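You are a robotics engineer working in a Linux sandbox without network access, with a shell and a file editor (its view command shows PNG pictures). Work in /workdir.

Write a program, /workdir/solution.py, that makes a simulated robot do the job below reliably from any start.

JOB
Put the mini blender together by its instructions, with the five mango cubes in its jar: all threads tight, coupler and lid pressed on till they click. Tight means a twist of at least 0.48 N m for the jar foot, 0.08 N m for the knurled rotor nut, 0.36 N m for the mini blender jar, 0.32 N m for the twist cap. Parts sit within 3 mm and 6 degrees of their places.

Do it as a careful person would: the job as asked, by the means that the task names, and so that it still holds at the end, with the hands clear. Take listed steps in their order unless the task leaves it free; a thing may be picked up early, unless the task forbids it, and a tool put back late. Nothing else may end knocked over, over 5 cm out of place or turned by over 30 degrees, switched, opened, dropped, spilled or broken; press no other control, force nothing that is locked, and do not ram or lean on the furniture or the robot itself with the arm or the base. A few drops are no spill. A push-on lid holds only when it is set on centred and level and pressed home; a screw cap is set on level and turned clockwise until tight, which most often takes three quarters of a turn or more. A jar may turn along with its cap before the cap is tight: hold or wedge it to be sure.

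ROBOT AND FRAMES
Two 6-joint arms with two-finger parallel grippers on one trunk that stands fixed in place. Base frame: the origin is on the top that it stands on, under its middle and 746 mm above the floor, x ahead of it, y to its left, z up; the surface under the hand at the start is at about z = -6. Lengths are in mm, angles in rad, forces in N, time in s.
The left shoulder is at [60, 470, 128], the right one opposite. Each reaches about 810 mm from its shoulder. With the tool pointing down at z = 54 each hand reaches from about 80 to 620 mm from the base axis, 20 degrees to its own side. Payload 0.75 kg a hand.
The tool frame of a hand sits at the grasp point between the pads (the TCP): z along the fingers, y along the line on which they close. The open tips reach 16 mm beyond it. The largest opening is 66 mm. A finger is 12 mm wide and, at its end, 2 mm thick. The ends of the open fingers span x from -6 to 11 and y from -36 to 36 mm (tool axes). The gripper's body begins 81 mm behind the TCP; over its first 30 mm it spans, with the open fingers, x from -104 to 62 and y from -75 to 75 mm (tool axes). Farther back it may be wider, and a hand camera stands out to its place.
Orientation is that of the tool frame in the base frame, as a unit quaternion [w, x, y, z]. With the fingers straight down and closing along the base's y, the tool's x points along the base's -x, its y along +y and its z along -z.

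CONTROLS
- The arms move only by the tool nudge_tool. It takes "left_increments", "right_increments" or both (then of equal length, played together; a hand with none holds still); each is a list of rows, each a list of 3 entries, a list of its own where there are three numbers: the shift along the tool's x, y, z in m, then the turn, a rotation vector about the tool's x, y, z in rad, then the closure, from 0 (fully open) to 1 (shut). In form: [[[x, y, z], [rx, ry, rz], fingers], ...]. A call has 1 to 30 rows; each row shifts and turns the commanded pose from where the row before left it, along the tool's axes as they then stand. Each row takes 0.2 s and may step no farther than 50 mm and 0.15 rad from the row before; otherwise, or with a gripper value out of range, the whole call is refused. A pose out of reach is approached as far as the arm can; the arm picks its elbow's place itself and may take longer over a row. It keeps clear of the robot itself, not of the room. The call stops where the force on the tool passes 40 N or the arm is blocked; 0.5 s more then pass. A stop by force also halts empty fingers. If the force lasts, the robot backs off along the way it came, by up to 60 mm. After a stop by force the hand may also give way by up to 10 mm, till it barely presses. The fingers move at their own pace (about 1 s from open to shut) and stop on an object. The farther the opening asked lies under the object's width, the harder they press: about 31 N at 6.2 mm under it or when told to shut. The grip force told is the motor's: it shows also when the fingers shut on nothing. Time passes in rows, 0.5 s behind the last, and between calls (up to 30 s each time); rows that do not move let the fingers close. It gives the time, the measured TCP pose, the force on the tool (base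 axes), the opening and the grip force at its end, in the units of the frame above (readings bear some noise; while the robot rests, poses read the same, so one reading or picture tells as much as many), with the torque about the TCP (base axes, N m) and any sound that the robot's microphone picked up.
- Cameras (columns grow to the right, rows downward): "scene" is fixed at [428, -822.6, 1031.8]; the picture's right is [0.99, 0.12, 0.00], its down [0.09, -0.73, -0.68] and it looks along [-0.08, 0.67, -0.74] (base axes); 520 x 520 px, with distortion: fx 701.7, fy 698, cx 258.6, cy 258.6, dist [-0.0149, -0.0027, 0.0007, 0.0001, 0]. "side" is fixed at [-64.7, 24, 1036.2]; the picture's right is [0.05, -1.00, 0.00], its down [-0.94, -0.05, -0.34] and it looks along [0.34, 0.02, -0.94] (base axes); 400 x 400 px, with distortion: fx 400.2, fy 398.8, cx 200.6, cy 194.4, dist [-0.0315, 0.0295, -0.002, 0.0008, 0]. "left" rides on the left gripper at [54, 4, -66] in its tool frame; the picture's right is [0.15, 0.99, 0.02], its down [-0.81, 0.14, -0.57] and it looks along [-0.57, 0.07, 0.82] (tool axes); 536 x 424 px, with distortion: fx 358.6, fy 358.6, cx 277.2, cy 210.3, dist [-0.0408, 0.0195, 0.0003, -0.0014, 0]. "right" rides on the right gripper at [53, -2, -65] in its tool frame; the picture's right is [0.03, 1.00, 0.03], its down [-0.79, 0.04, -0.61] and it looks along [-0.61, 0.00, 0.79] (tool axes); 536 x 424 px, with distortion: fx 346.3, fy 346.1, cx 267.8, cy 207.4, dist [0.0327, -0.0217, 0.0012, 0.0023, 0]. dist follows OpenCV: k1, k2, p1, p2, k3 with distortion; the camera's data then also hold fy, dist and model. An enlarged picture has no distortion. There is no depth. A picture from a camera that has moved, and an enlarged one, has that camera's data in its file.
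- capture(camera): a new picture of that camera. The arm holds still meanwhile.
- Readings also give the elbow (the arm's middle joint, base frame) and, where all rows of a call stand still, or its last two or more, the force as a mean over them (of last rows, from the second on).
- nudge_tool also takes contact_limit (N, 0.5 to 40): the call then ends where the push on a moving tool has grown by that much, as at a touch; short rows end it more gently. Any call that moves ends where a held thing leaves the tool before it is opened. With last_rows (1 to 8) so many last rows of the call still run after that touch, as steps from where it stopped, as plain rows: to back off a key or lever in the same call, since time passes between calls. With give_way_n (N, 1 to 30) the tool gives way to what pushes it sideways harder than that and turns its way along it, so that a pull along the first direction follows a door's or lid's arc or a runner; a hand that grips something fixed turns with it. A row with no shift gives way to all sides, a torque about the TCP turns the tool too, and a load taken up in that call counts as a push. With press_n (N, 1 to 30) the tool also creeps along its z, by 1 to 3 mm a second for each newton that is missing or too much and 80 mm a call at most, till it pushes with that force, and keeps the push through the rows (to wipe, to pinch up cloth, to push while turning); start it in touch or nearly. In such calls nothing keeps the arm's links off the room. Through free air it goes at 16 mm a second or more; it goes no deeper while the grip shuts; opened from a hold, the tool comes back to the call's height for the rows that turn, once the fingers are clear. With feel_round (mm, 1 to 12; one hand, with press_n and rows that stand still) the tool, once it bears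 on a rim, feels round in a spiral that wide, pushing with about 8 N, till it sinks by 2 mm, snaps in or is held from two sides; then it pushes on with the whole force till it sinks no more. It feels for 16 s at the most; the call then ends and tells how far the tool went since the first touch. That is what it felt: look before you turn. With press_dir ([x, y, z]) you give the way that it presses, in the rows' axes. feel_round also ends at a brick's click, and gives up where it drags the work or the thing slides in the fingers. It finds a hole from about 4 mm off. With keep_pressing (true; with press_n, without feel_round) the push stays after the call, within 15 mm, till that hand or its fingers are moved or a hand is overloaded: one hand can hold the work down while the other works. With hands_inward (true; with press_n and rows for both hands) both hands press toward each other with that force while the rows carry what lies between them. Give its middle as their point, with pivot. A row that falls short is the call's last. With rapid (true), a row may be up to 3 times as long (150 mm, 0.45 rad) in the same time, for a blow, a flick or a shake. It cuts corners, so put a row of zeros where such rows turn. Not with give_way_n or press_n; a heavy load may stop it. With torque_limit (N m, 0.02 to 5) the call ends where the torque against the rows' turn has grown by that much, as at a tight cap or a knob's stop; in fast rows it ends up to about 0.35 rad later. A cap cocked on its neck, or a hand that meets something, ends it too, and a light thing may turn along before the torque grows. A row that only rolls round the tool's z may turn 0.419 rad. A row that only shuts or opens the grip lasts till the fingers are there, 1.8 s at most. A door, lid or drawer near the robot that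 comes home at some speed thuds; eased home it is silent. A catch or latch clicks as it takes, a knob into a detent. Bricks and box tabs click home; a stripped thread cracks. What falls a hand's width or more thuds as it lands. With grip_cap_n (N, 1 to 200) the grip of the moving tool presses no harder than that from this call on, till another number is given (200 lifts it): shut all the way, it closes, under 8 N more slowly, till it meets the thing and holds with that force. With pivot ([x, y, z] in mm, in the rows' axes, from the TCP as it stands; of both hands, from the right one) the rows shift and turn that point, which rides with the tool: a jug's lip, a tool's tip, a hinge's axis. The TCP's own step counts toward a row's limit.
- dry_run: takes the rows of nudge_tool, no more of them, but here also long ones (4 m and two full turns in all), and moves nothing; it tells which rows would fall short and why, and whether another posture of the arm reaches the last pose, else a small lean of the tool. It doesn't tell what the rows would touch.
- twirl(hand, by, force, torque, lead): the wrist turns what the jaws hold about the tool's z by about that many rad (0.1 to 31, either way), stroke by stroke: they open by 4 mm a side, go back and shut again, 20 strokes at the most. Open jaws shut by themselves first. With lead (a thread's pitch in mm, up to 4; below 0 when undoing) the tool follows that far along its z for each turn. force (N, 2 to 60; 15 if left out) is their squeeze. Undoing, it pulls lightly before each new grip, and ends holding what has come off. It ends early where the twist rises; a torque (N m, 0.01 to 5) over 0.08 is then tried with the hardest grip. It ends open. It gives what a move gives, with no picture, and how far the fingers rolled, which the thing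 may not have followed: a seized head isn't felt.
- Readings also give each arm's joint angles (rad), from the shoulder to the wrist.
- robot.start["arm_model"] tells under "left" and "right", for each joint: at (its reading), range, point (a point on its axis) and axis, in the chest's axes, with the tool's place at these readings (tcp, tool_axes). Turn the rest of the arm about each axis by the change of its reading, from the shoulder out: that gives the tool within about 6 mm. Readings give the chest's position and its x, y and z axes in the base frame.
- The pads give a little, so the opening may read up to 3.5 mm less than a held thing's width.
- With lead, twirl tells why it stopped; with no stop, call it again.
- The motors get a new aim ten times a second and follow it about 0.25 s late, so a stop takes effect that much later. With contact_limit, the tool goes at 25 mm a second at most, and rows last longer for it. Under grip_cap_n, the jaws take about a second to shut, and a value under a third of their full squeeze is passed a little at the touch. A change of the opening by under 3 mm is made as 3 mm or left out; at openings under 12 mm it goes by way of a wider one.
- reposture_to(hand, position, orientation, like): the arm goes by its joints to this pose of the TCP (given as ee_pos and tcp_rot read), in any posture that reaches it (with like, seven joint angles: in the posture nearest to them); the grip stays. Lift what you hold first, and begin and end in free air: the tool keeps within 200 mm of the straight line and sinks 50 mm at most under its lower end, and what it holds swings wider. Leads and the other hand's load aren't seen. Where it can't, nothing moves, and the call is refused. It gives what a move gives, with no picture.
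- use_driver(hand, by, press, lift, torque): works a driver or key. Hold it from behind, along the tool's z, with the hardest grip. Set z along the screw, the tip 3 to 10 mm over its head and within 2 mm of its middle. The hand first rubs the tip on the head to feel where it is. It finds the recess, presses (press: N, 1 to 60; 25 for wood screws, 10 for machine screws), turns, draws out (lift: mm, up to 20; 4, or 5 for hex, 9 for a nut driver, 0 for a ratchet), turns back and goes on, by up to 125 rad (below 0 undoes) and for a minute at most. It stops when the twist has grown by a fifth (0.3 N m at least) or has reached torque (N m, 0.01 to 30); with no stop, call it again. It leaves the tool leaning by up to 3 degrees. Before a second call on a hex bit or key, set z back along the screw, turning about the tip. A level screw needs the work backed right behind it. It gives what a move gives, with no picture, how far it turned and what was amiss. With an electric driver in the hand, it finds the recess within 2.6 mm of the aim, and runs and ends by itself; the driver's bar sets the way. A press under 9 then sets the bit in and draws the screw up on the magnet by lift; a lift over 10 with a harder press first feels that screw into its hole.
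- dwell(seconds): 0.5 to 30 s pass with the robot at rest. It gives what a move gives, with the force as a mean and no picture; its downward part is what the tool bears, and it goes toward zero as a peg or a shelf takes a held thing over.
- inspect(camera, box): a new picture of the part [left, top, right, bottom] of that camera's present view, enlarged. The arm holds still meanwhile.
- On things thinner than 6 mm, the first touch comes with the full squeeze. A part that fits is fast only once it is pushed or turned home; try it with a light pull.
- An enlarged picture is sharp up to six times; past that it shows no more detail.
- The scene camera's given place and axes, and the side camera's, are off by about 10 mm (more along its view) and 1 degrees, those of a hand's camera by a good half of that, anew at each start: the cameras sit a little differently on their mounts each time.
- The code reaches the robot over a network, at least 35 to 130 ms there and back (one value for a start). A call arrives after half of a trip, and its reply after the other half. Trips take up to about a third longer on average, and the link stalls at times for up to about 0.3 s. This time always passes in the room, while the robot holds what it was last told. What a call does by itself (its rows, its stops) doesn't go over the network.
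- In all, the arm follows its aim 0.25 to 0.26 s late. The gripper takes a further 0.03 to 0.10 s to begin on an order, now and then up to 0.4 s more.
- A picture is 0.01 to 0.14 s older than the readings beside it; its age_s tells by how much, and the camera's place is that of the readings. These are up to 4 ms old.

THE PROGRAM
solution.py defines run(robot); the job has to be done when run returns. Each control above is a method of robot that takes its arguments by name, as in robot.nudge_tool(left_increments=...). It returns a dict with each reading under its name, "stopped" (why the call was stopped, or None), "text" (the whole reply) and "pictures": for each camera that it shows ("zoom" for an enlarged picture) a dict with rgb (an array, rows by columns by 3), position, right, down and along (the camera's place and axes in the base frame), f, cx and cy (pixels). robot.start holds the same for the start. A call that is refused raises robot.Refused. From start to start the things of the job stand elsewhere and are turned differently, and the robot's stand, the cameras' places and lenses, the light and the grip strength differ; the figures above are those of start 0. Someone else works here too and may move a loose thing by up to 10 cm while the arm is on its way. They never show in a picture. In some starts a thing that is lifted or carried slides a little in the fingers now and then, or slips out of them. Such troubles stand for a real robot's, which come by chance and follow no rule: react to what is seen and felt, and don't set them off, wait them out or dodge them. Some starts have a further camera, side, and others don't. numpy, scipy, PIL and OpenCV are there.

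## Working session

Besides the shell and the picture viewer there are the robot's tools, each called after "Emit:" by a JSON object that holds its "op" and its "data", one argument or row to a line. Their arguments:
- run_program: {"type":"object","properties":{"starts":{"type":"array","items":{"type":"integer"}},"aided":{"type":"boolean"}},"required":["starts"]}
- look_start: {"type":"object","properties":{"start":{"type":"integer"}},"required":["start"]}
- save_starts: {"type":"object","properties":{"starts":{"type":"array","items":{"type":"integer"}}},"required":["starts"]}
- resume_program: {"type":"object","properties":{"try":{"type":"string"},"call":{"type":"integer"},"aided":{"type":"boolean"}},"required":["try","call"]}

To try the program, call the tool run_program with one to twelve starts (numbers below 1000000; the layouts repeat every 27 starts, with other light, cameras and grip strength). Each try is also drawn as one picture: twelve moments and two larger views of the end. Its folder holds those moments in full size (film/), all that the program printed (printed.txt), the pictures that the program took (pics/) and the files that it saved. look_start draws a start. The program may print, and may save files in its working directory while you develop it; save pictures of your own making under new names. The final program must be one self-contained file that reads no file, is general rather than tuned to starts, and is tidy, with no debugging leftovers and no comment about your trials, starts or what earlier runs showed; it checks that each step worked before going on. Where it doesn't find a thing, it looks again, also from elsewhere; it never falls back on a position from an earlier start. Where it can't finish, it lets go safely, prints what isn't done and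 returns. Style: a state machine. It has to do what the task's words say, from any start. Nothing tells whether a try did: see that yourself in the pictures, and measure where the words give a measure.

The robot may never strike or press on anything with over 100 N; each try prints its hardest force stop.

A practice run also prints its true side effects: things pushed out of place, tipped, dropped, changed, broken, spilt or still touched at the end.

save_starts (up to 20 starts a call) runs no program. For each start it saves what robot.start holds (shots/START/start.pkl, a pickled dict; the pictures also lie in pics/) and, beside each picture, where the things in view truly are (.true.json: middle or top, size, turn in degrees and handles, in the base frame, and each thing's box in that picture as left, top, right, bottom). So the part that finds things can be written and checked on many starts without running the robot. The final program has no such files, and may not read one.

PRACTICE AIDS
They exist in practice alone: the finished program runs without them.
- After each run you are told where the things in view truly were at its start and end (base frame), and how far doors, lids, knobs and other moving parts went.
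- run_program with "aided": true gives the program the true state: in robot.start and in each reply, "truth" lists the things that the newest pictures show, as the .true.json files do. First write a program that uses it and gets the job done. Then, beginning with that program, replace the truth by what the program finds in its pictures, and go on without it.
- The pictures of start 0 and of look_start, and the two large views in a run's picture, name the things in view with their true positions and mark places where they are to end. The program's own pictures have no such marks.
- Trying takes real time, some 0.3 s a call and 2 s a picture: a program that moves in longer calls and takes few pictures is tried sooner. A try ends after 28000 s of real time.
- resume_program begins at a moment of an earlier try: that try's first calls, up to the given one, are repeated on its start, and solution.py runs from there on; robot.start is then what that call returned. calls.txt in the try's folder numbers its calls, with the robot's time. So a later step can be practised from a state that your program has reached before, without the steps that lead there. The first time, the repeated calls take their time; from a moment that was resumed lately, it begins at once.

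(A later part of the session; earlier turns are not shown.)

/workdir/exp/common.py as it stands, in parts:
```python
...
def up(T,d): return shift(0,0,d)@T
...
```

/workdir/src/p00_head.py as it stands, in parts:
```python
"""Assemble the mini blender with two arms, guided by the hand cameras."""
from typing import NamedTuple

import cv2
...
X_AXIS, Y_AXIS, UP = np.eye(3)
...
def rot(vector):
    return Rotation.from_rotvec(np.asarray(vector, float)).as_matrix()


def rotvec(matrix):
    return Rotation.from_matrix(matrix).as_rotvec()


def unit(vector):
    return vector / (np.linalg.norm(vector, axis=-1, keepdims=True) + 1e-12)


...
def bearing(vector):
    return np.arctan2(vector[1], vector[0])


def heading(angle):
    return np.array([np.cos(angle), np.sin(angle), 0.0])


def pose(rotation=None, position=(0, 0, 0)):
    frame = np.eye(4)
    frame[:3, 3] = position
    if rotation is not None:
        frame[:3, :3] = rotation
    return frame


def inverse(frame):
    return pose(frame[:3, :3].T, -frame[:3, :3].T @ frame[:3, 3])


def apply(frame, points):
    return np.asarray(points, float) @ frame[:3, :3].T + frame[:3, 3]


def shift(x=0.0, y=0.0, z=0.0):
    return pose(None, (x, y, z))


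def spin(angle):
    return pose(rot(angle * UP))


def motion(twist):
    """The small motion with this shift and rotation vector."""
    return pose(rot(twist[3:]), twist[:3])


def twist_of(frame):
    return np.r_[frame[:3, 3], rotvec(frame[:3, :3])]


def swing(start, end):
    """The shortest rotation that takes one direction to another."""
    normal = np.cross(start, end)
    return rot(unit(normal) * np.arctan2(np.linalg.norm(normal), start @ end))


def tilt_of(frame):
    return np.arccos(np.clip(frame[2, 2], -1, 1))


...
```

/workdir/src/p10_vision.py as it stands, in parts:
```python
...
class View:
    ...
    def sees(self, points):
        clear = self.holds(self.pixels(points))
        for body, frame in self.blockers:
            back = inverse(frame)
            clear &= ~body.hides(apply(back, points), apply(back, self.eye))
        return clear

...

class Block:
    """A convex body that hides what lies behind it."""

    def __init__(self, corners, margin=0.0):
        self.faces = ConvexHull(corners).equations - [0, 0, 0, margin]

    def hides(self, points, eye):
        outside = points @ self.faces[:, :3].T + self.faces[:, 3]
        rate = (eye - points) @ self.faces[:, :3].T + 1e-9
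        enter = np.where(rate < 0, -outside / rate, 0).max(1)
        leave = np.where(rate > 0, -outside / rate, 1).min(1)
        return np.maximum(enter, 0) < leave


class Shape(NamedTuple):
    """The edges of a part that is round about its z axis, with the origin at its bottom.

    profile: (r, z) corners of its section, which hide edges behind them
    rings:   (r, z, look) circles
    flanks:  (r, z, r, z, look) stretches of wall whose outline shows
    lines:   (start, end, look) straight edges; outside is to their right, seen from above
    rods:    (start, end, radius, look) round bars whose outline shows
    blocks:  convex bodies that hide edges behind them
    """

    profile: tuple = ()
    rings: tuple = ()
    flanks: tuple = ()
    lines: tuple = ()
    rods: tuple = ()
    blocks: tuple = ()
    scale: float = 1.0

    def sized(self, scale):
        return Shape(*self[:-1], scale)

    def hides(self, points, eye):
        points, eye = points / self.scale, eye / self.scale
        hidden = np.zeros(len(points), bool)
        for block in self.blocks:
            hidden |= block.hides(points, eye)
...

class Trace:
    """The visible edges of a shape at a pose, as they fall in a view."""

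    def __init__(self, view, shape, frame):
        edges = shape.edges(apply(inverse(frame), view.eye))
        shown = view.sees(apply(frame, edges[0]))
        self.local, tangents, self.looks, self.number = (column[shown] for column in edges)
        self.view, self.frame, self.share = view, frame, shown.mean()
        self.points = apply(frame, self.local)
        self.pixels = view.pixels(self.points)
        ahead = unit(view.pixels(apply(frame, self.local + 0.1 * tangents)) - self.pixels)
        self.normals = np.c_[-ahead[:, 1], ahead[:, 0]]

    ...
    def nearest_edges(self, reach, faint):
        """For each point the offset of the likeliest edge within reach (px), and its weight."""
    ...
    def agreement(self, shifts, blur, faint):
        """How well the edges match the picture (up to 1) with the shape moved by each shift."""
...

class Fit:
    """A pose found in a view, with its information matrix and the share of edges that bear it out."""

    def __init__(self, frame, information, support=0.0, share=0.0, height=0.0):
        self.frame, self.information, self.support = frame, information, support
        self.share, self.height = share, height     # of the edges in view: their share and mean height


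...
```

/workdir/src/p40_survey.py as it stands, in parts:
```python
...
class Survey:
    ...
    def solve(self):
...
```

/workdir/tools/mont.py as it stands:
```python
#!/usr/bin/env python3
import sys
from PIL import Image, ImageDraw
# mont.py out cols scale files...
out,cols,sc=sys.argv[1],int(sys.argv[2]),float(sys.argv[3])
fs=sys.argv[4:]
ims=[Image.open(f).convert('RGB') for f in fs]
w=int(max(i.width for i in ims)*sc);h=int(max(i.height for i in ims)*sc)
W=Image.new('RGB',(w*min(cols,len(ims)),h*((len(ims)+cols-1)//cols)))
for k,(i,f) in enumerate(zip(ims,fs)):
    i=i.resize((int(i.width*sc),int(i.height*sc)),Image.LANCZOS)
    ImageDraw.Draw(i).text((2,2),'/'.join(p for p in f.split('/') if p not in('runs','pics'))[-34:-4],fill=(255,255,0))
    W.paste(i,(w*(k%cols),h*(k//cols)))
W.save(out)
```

View /tmp/m.png

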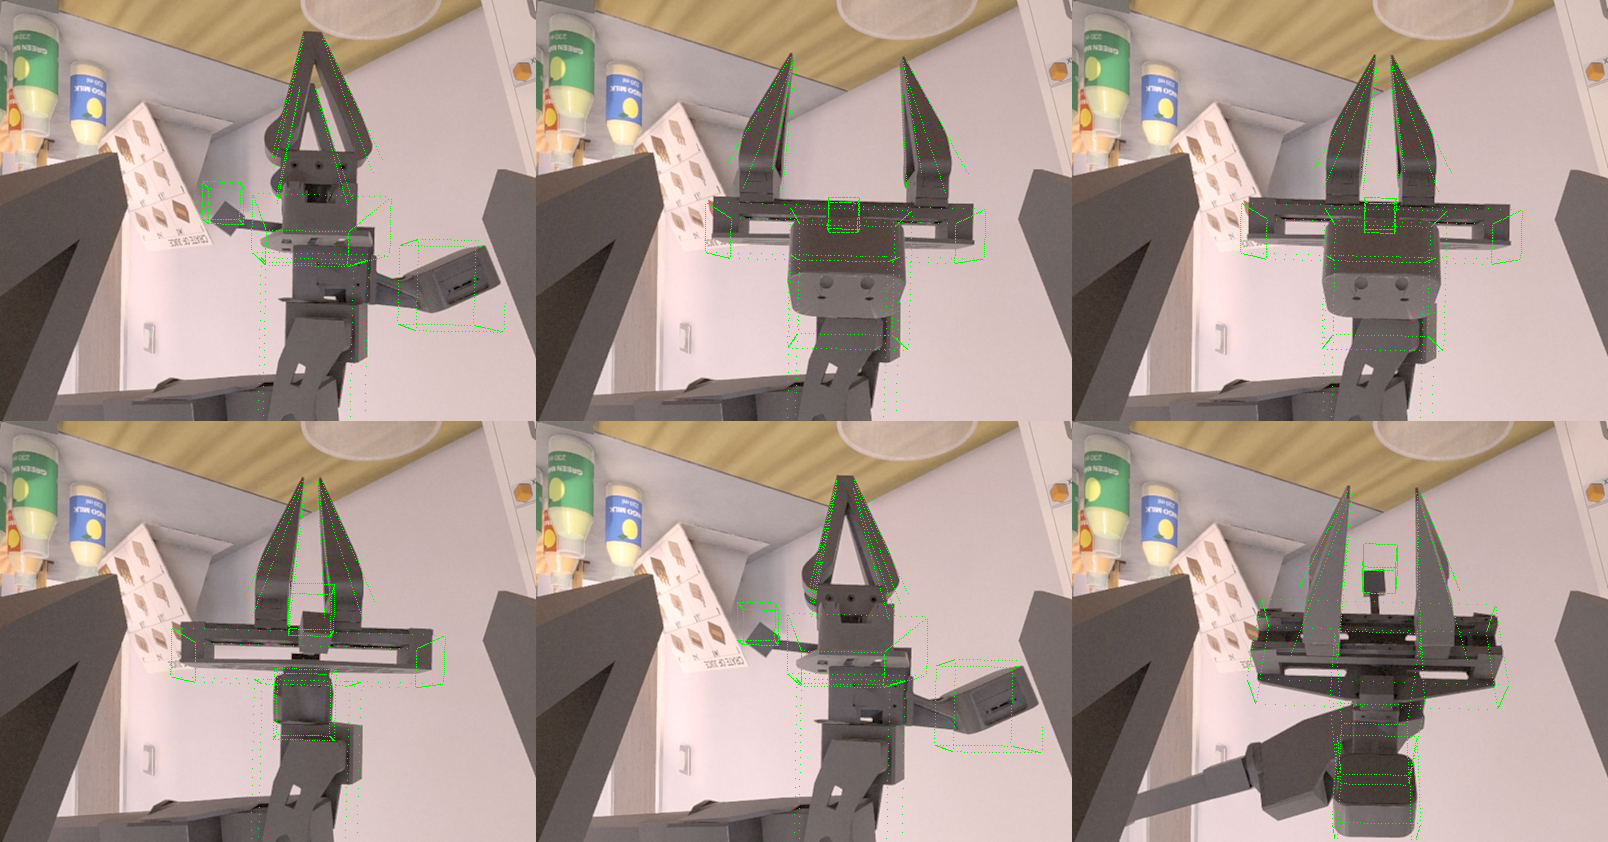

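```bash
cd /workdir && mkdir -p old && cp -r src old/src1 && cp -r tools old/tools1
python3 - <<'E'
s=open('src/p00_head.py').read()
s=s.replace('from typing import NamedTuple\n','from functools import lru_cache\nfrom itertools import product\nfrom typing import NamedTuple\n')
s=s.replace('''def tilt_of(frame):''','''def turned(frame, centre, angle):
    """A pose turned clockwise about the upright axis through a point."""
    return shift(*centre) @ spin(-angle) @ shift(*-centre) @ frame


def raised(frame, height):
    return shift(z=height) @ frame


def apart(first, second):
    """The level distance between two points."""
    return np.hypot(first[0] - second[0], first[1] - second[1])


def ball(centre, radius):
    return centre + radius * np.vstack([np.eye(3), -np.eye(3)])


def tilt_of(frame):''')
open('src/p00_head.py','w').write(s)

s=open('src/p10_vision.py').read()
a=s.index('class Block:'); b=s.index('class Trace:')
s=s[:a]+'''class Block:
    """A convex body: the planes of its faces, and points spread over its skin."""

    def __init__(self, corners, margin=0.0):
        hull = ConvexHull(corners)
        self.faces = np.unique(hull.equations.round(6), axis=0) - [0, 0, 0, margin]
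        pairs = {tuple(sorted((face[k], face[k - 1]))) for face in hull.simplices for k in range(3)}
        self.skin = np.vstack([np.linspace(start, end, int(np.linalg.norm(end - start) / 14) + 2)
                               for start, end in hull.points[sorted(pairs), :]])

    def hides(self, points, eye):
        outside = points @ self.faces[:, :3].T + self.faces[:, 3]
        rate = (eye - points) @ self.faces[:, :3].T + 1e-9
        enter = np.where(rate < 0, -outside / rate, 0).max(1)
        leave = np.where(rate > 0, -outside / rate, 1).min(1)
        return np.maximum(enter, 0) < leave


def silhouette(corners, eye, count=64):
    """Points and tangents along the outline of a convex body."""
    ray = unit(eye - corners.mean(0))
    flat = (corners - eye) @ swing(UP, ray)
    flat = flat[:, :2] / -flat[:, 2:]
    order = ConvexHull(flat).vertices
    order = np.r_[order, order[0]]
    way = np.r_[0, np.linalg.norm(np.diff(flat[order], axis=0), axis=1).cumsum()]
    share, index = np.modf(np.interp((np.arange(count) + 0.5) / count * way[-1], way, np.arange(len(way))))
    start, end = corners[order[index.astype(int)]], corners[order[index.astype(int) + 1]]
    return start + share[:, None] * (end - start), unit(end - start)


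class Shape(NamedTuple):
    """The edges of a part that stands on its origin, with z up.

    walls:    (r, z, r, z) stretches of its round section, which hide edges behind them
    rings:    (r, z, look) circles
    flanks:   (r, z, r, z, look) stretches of wall whose outline shows
    lines:    (start, end, look) straight edges; outside is to their right, seen from above
    rods:     (start, end, radius, look) round bars whose outline shows
    lumps:    (corners, look) convex bodies whose outline shows
    period:   the turn after which it looks the same again, unless it is round
    enough:   the share of its edges that a picture has to bear out
    """

    walls: tuple = ()
    rings: tuple = ()
    flanks: tuple = ()
    lines: tuple = ()
    rods: tuple = ()
    lumps: tuple = ()
    period: float = 0.0
    enough: float = 0.55
    scale: float = 1.0

    def sized(self, scale):
        return self._replace(scale=scale)

    def hides(self, points, eye):
        points, eye = points / self.scale, eye / self.scale
        hidden = np.zeros(len(points), bool)
        ray = unit(eye - points)
        for r0, z0, r1, z1 in self.walls:
            z1 += 1e-3 * (z1 == z0)
            slope = (r1 - r0) / (z1 - z0)
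            radius, growth = r0 + slope * (points[:, 2] - z0), slope * ray[:, 2]
            a = (ray[:, :2] ** 2).sum(1) - growth ** 2 + 1e-12
            b = (points[:, :2] * ray[:, :2]).sum(1) - radius * growth
            square = b * b - a * ((points[:, :2] ** 2).sum(1) - radius ** 2)
            for sign in (-1, 1):
                way = (-b + sign * np.sqrt(np.abs(square))) / a
                z = points[:, 2] + way * ray[:, 2]
                hidden |= (square > 0) & (way > 0.8) & ((z - z0) * (z - z1) <= 0)
        return hidden

    def edges(self, eye):
        """Points on the edges seen from the eye: positions, tangents, looks and edge numbers."""
        lines, near = list(self.lines), eye / self.scale
        pieces = [(*silhouette(corners, near), look) for corners, look in self.lumps]
        for r, z, look in self.rings:
            angle = np.linspace(0, 2 * np.pi, int(np.clip(20 * np.sqrt(r), 24, 130)), endpoint=False)
            cos, sin = np.cos(angle), np.sin(angle)
            pieces.append((np.c_[r * cos, r * sin, z + 0 * cos], np.c_[-sin, cos, 0 * cos], look))
        for r0, z0, r1, z1, look in self.flanks:
            ratio = (r0 + (r1 - r0) * (near[2] - z0) / (z1 - z0)) / (np.hypot(*near[:2]) + 1e-9)
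            for side in (-1, 1) if abs(ratio) < 0.8 else ():
                out = heading(bearing(near) + side * np.arccos(ratio))
                lines.append((*[r0 * out + z0 * UP, r1 * out + z1 * UP][::side], look))
        for start, end, radius, look in self.rods:
            out = radius * unit(np.cross(np.subtract(end, start), near - start))
            lines += [(start + out, end + out, look), (end - out, start - out, look)]
        for start, end, look in lines:
            run = np.subtract(end, start, dtype=float)
            count = int(np.clip(np.linalg.norm(run), 3, 24))
            along = (np.arange(count)[:, None] + 1) / (count + 1)
            pieces.append((start + along * run, np.tile(unit(run), (count, 1)), look))
        number = np.repeat(np.arange(len(pieces)), [len(piece[0]) for piece in pieces])
        points = np.vstack([piece[0] for piece in pieces]) * self.scale
        tangents = np.vstack([piece[1] for piece in pieces])
        looks = np.array([piece[2] for piece in pieces])[number]
        shown = ~self.hides(points, eye)
        return points[shown], tangents[shown], looks[shown], number[shown]

    @property
    def points(self):
        return self._replace(walls=()).edges(1e3 * UP)[0]

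    @property
    def radius(self):
        return np.hypot(*self.points[:, :2].T).max()

    def turns(self, step):
        """Turns about z that try all the ways it can stand, moving its edges by about this step."""
        count = int(self.period * self.radius / step) + 1
        return [spin(self.period * k / count) for k in range(count)]


'''+s[b:]
s=s.replace('''    def __init__(self, view, shape, frame):
        edges = shape.edges(apply(inverse(frame), view.eye))
        shown = view.sees(apply(frame, edges[0]))
        self.local, tangents, self.looks, self.number = (column[shown] for column in edges)
''','''    def __init__(self, view, shape, frame, most=2000):
        edges = shape.edges(apply(inverse(frame), view.eye))
        shown = view.sees(apply(frame, edges[0]))
        thinned = np.flatnonzero(shown)[::shown.sum() // most + 1]
        self.local, tangents, self.looks, self.number = (column[thinned] for column in edges)
''')
a=s.index('class Fit:')
s=s[:a]+'''class Estimate:
    """A pose, and the covariance of its shift and turn along the base's axes."""

    def __init__(self, frame, doubt, support=0.0):
        self.frame = frame
        self.doubt = np.diag(np.square(doubt, dtype=float)) if np.ndim(doubt) == 1 else doubt
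        self.support = support              # the share of edges that bear it out

    @property
    def place(self):
        return self.frame[:3, 3]

    def refined(self, other):
        """This estimate and another one together; the turn about z is the other's."""
        lean = swing(self.frame[:3, 2], other.frame[:3, 2])
        gain = self.doubt @ np.linalg.inv(self.doubt + other.doubt)
        step = gain @ np.r_[other.place - self.place, rotvec(lean)]
        frame = pose(rot(step[3:] * [1, 1, 0]) @ lean.T @ other.frame[:3, :3], self.place + step[:3])
        return Estimate(frame, self.doubt - gain @ self.doubt, other.support)


def rotated(doubt, axes):
    return block_diag(axes, axes) @ doubt @ block_diag(axes, axes).T


def fit(view, shape, guess, spread, reach=3.0, anchor=None, faint=0.006):
    """Pull a shape onto the edges within reach (mm); spread is how far its twist may stray from the anchor.

    Returns its pose, the information matrix of that, the share of edges found, and the edges."""
    frame, anchor = guess, guess if anchor is None else anchor
    prior = np.diag(1 / np.square(spread))
    for remaining in (1, 0.8, 0.6, 0.4, 0.25, 0.15, 0, 0):
        trace = Trace(view, shape, frame)
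        if len(trace.points) < 20 or trace.share < 0.2:
            return guess, np.zeros((6, 6)), 0.0, trace
        density = view.density(trace.points.mean(0))
        span = max(remaining * reach * density, 0.5 * density, 2.0)
        offset, weight = trace.nearest_edges(span, faint)
        rates, strayed, step = trace.rates(), twist_of(inverse(anchor) @ frame), np.zeros(6)
        for width in (1.0, 0.6, 0.4, 0.3):
            agree = weight / (1 + ((offset - rates @ step) / (width * span)) ** 2) ** 2
            weighted = rates.T * agree / (0.5 * span) ** 2
            step = np.linalg.solve(weighted @ rates + prior, weighted @ offset - prior @ strayed)
        frame = frame @ motion(step)
    return frame, weighted @ rates, np.mean(weight * (np.abs(offset - rates @ step) < 0.4 * span)), trace


def grid(radius, step):
    """Points of a square grid within a circle."""
    line = np.arange(-(radius // step), radius // step + 1) * step
    points = np.stack(np.meshgrid(line, line, [0]), -1).reshape(-1, 3)
    return points[np.linalg.norm(points, axis=1) <= radius]


def search(view, shape, guesses, shifts, step, faint=0.01, count=3):
    """The best few poses among the guesses moved by the shifts, with their scores."""
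    found = []
    for guess in guesses:
        trace = Trace(view, shape, guess, 160)
        if len(trace.points) < 12:
            continue
        blur = 0.6 * step * view.density(trace.points.mean(0))
        score = np.concatenate([trace.agreement(chunk, blur, faint)
                                for chunk in np.array_split(shifts, len(shifts) // 2000 + 1)])
        for _ in range(count):
            best = score.argmax()
            found.append((score[best], shift(*shifts[best]) @ guess))
            score[np.linalg.norm(shifts - shifts[best], axis=1) < 2.5 * step] = -1
    return sorted(found, key=lambda item: -item[0])[:count]


def match(view, shape, guess, radius, tilt=0.01, any_turn=False):
    """The best estimate for a shape within a radius (mm) and a tilt (rad) of a guess."""
    step = max(1, radius / 12)
    guesses = [guess @ turn for turn in shape.turns(3 * step)] if any_turn else [guess]
    starts = [start for _, start in search(view, shape, guesses, grid(radius, step) @ view.frame[:3, :3].T, step)]
    spread = [radius, radius, radius, tilt, tilt, 0.15 if shape.period else 1e-4]
    fits = [fit(view, shape, start, spread, 2 * step, pose(start[:3, :3], guess[:3, 3])) for start in starts + [guess]]
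    frame, information, support, trace = max(fits, key=lambda found: found[2])
    if not support:
        return Estimate(guess, spread)
    doubt = 4 * np.linalg.inv(information + np.diag(1 / np.square(spread)))
    lever, height = np.eye(6), trace.local[:, 2].mean()
    lever[0, 4], lever[1, 3] = -height, height
    doubt = rotated(doubt + lever @ np.diag([0.3, 0.3, 0.4, 0.004, 0.004, 0.01]) ** 2 @ lever.T, frame[:3, :3])
    misjudged_size = (frame[:3, 3] - view.eye) * 0.17 / shape.radius
    doubt[:3, :3] += np.outer(misjudged_size, misjudged_size)
    return Estimate(frame, doubt, support)


'''
open('src/p10_vision.py','w').write(s)
E
ls runs | head -20; tools/mont.py /tmp/m.png 4 0.6 $(ls runs/015_start34/fits/* | head -4) $(ls runs/020_start34/fits/* | head -4) $(ls runs/021_start34/fits/* | head -4) $(ls runs/024_start34/fits/* | tail -4)
```

```text
003_start7
004_start0
005_start3
005_start6
005_start7
006_start7
007_start7
008_start7
009_start3
009_start7
010_start7
011_start3
011_start7
012_start3
012_start7
013_start7
014_start34
015_start34
016_start34
017_start34
```

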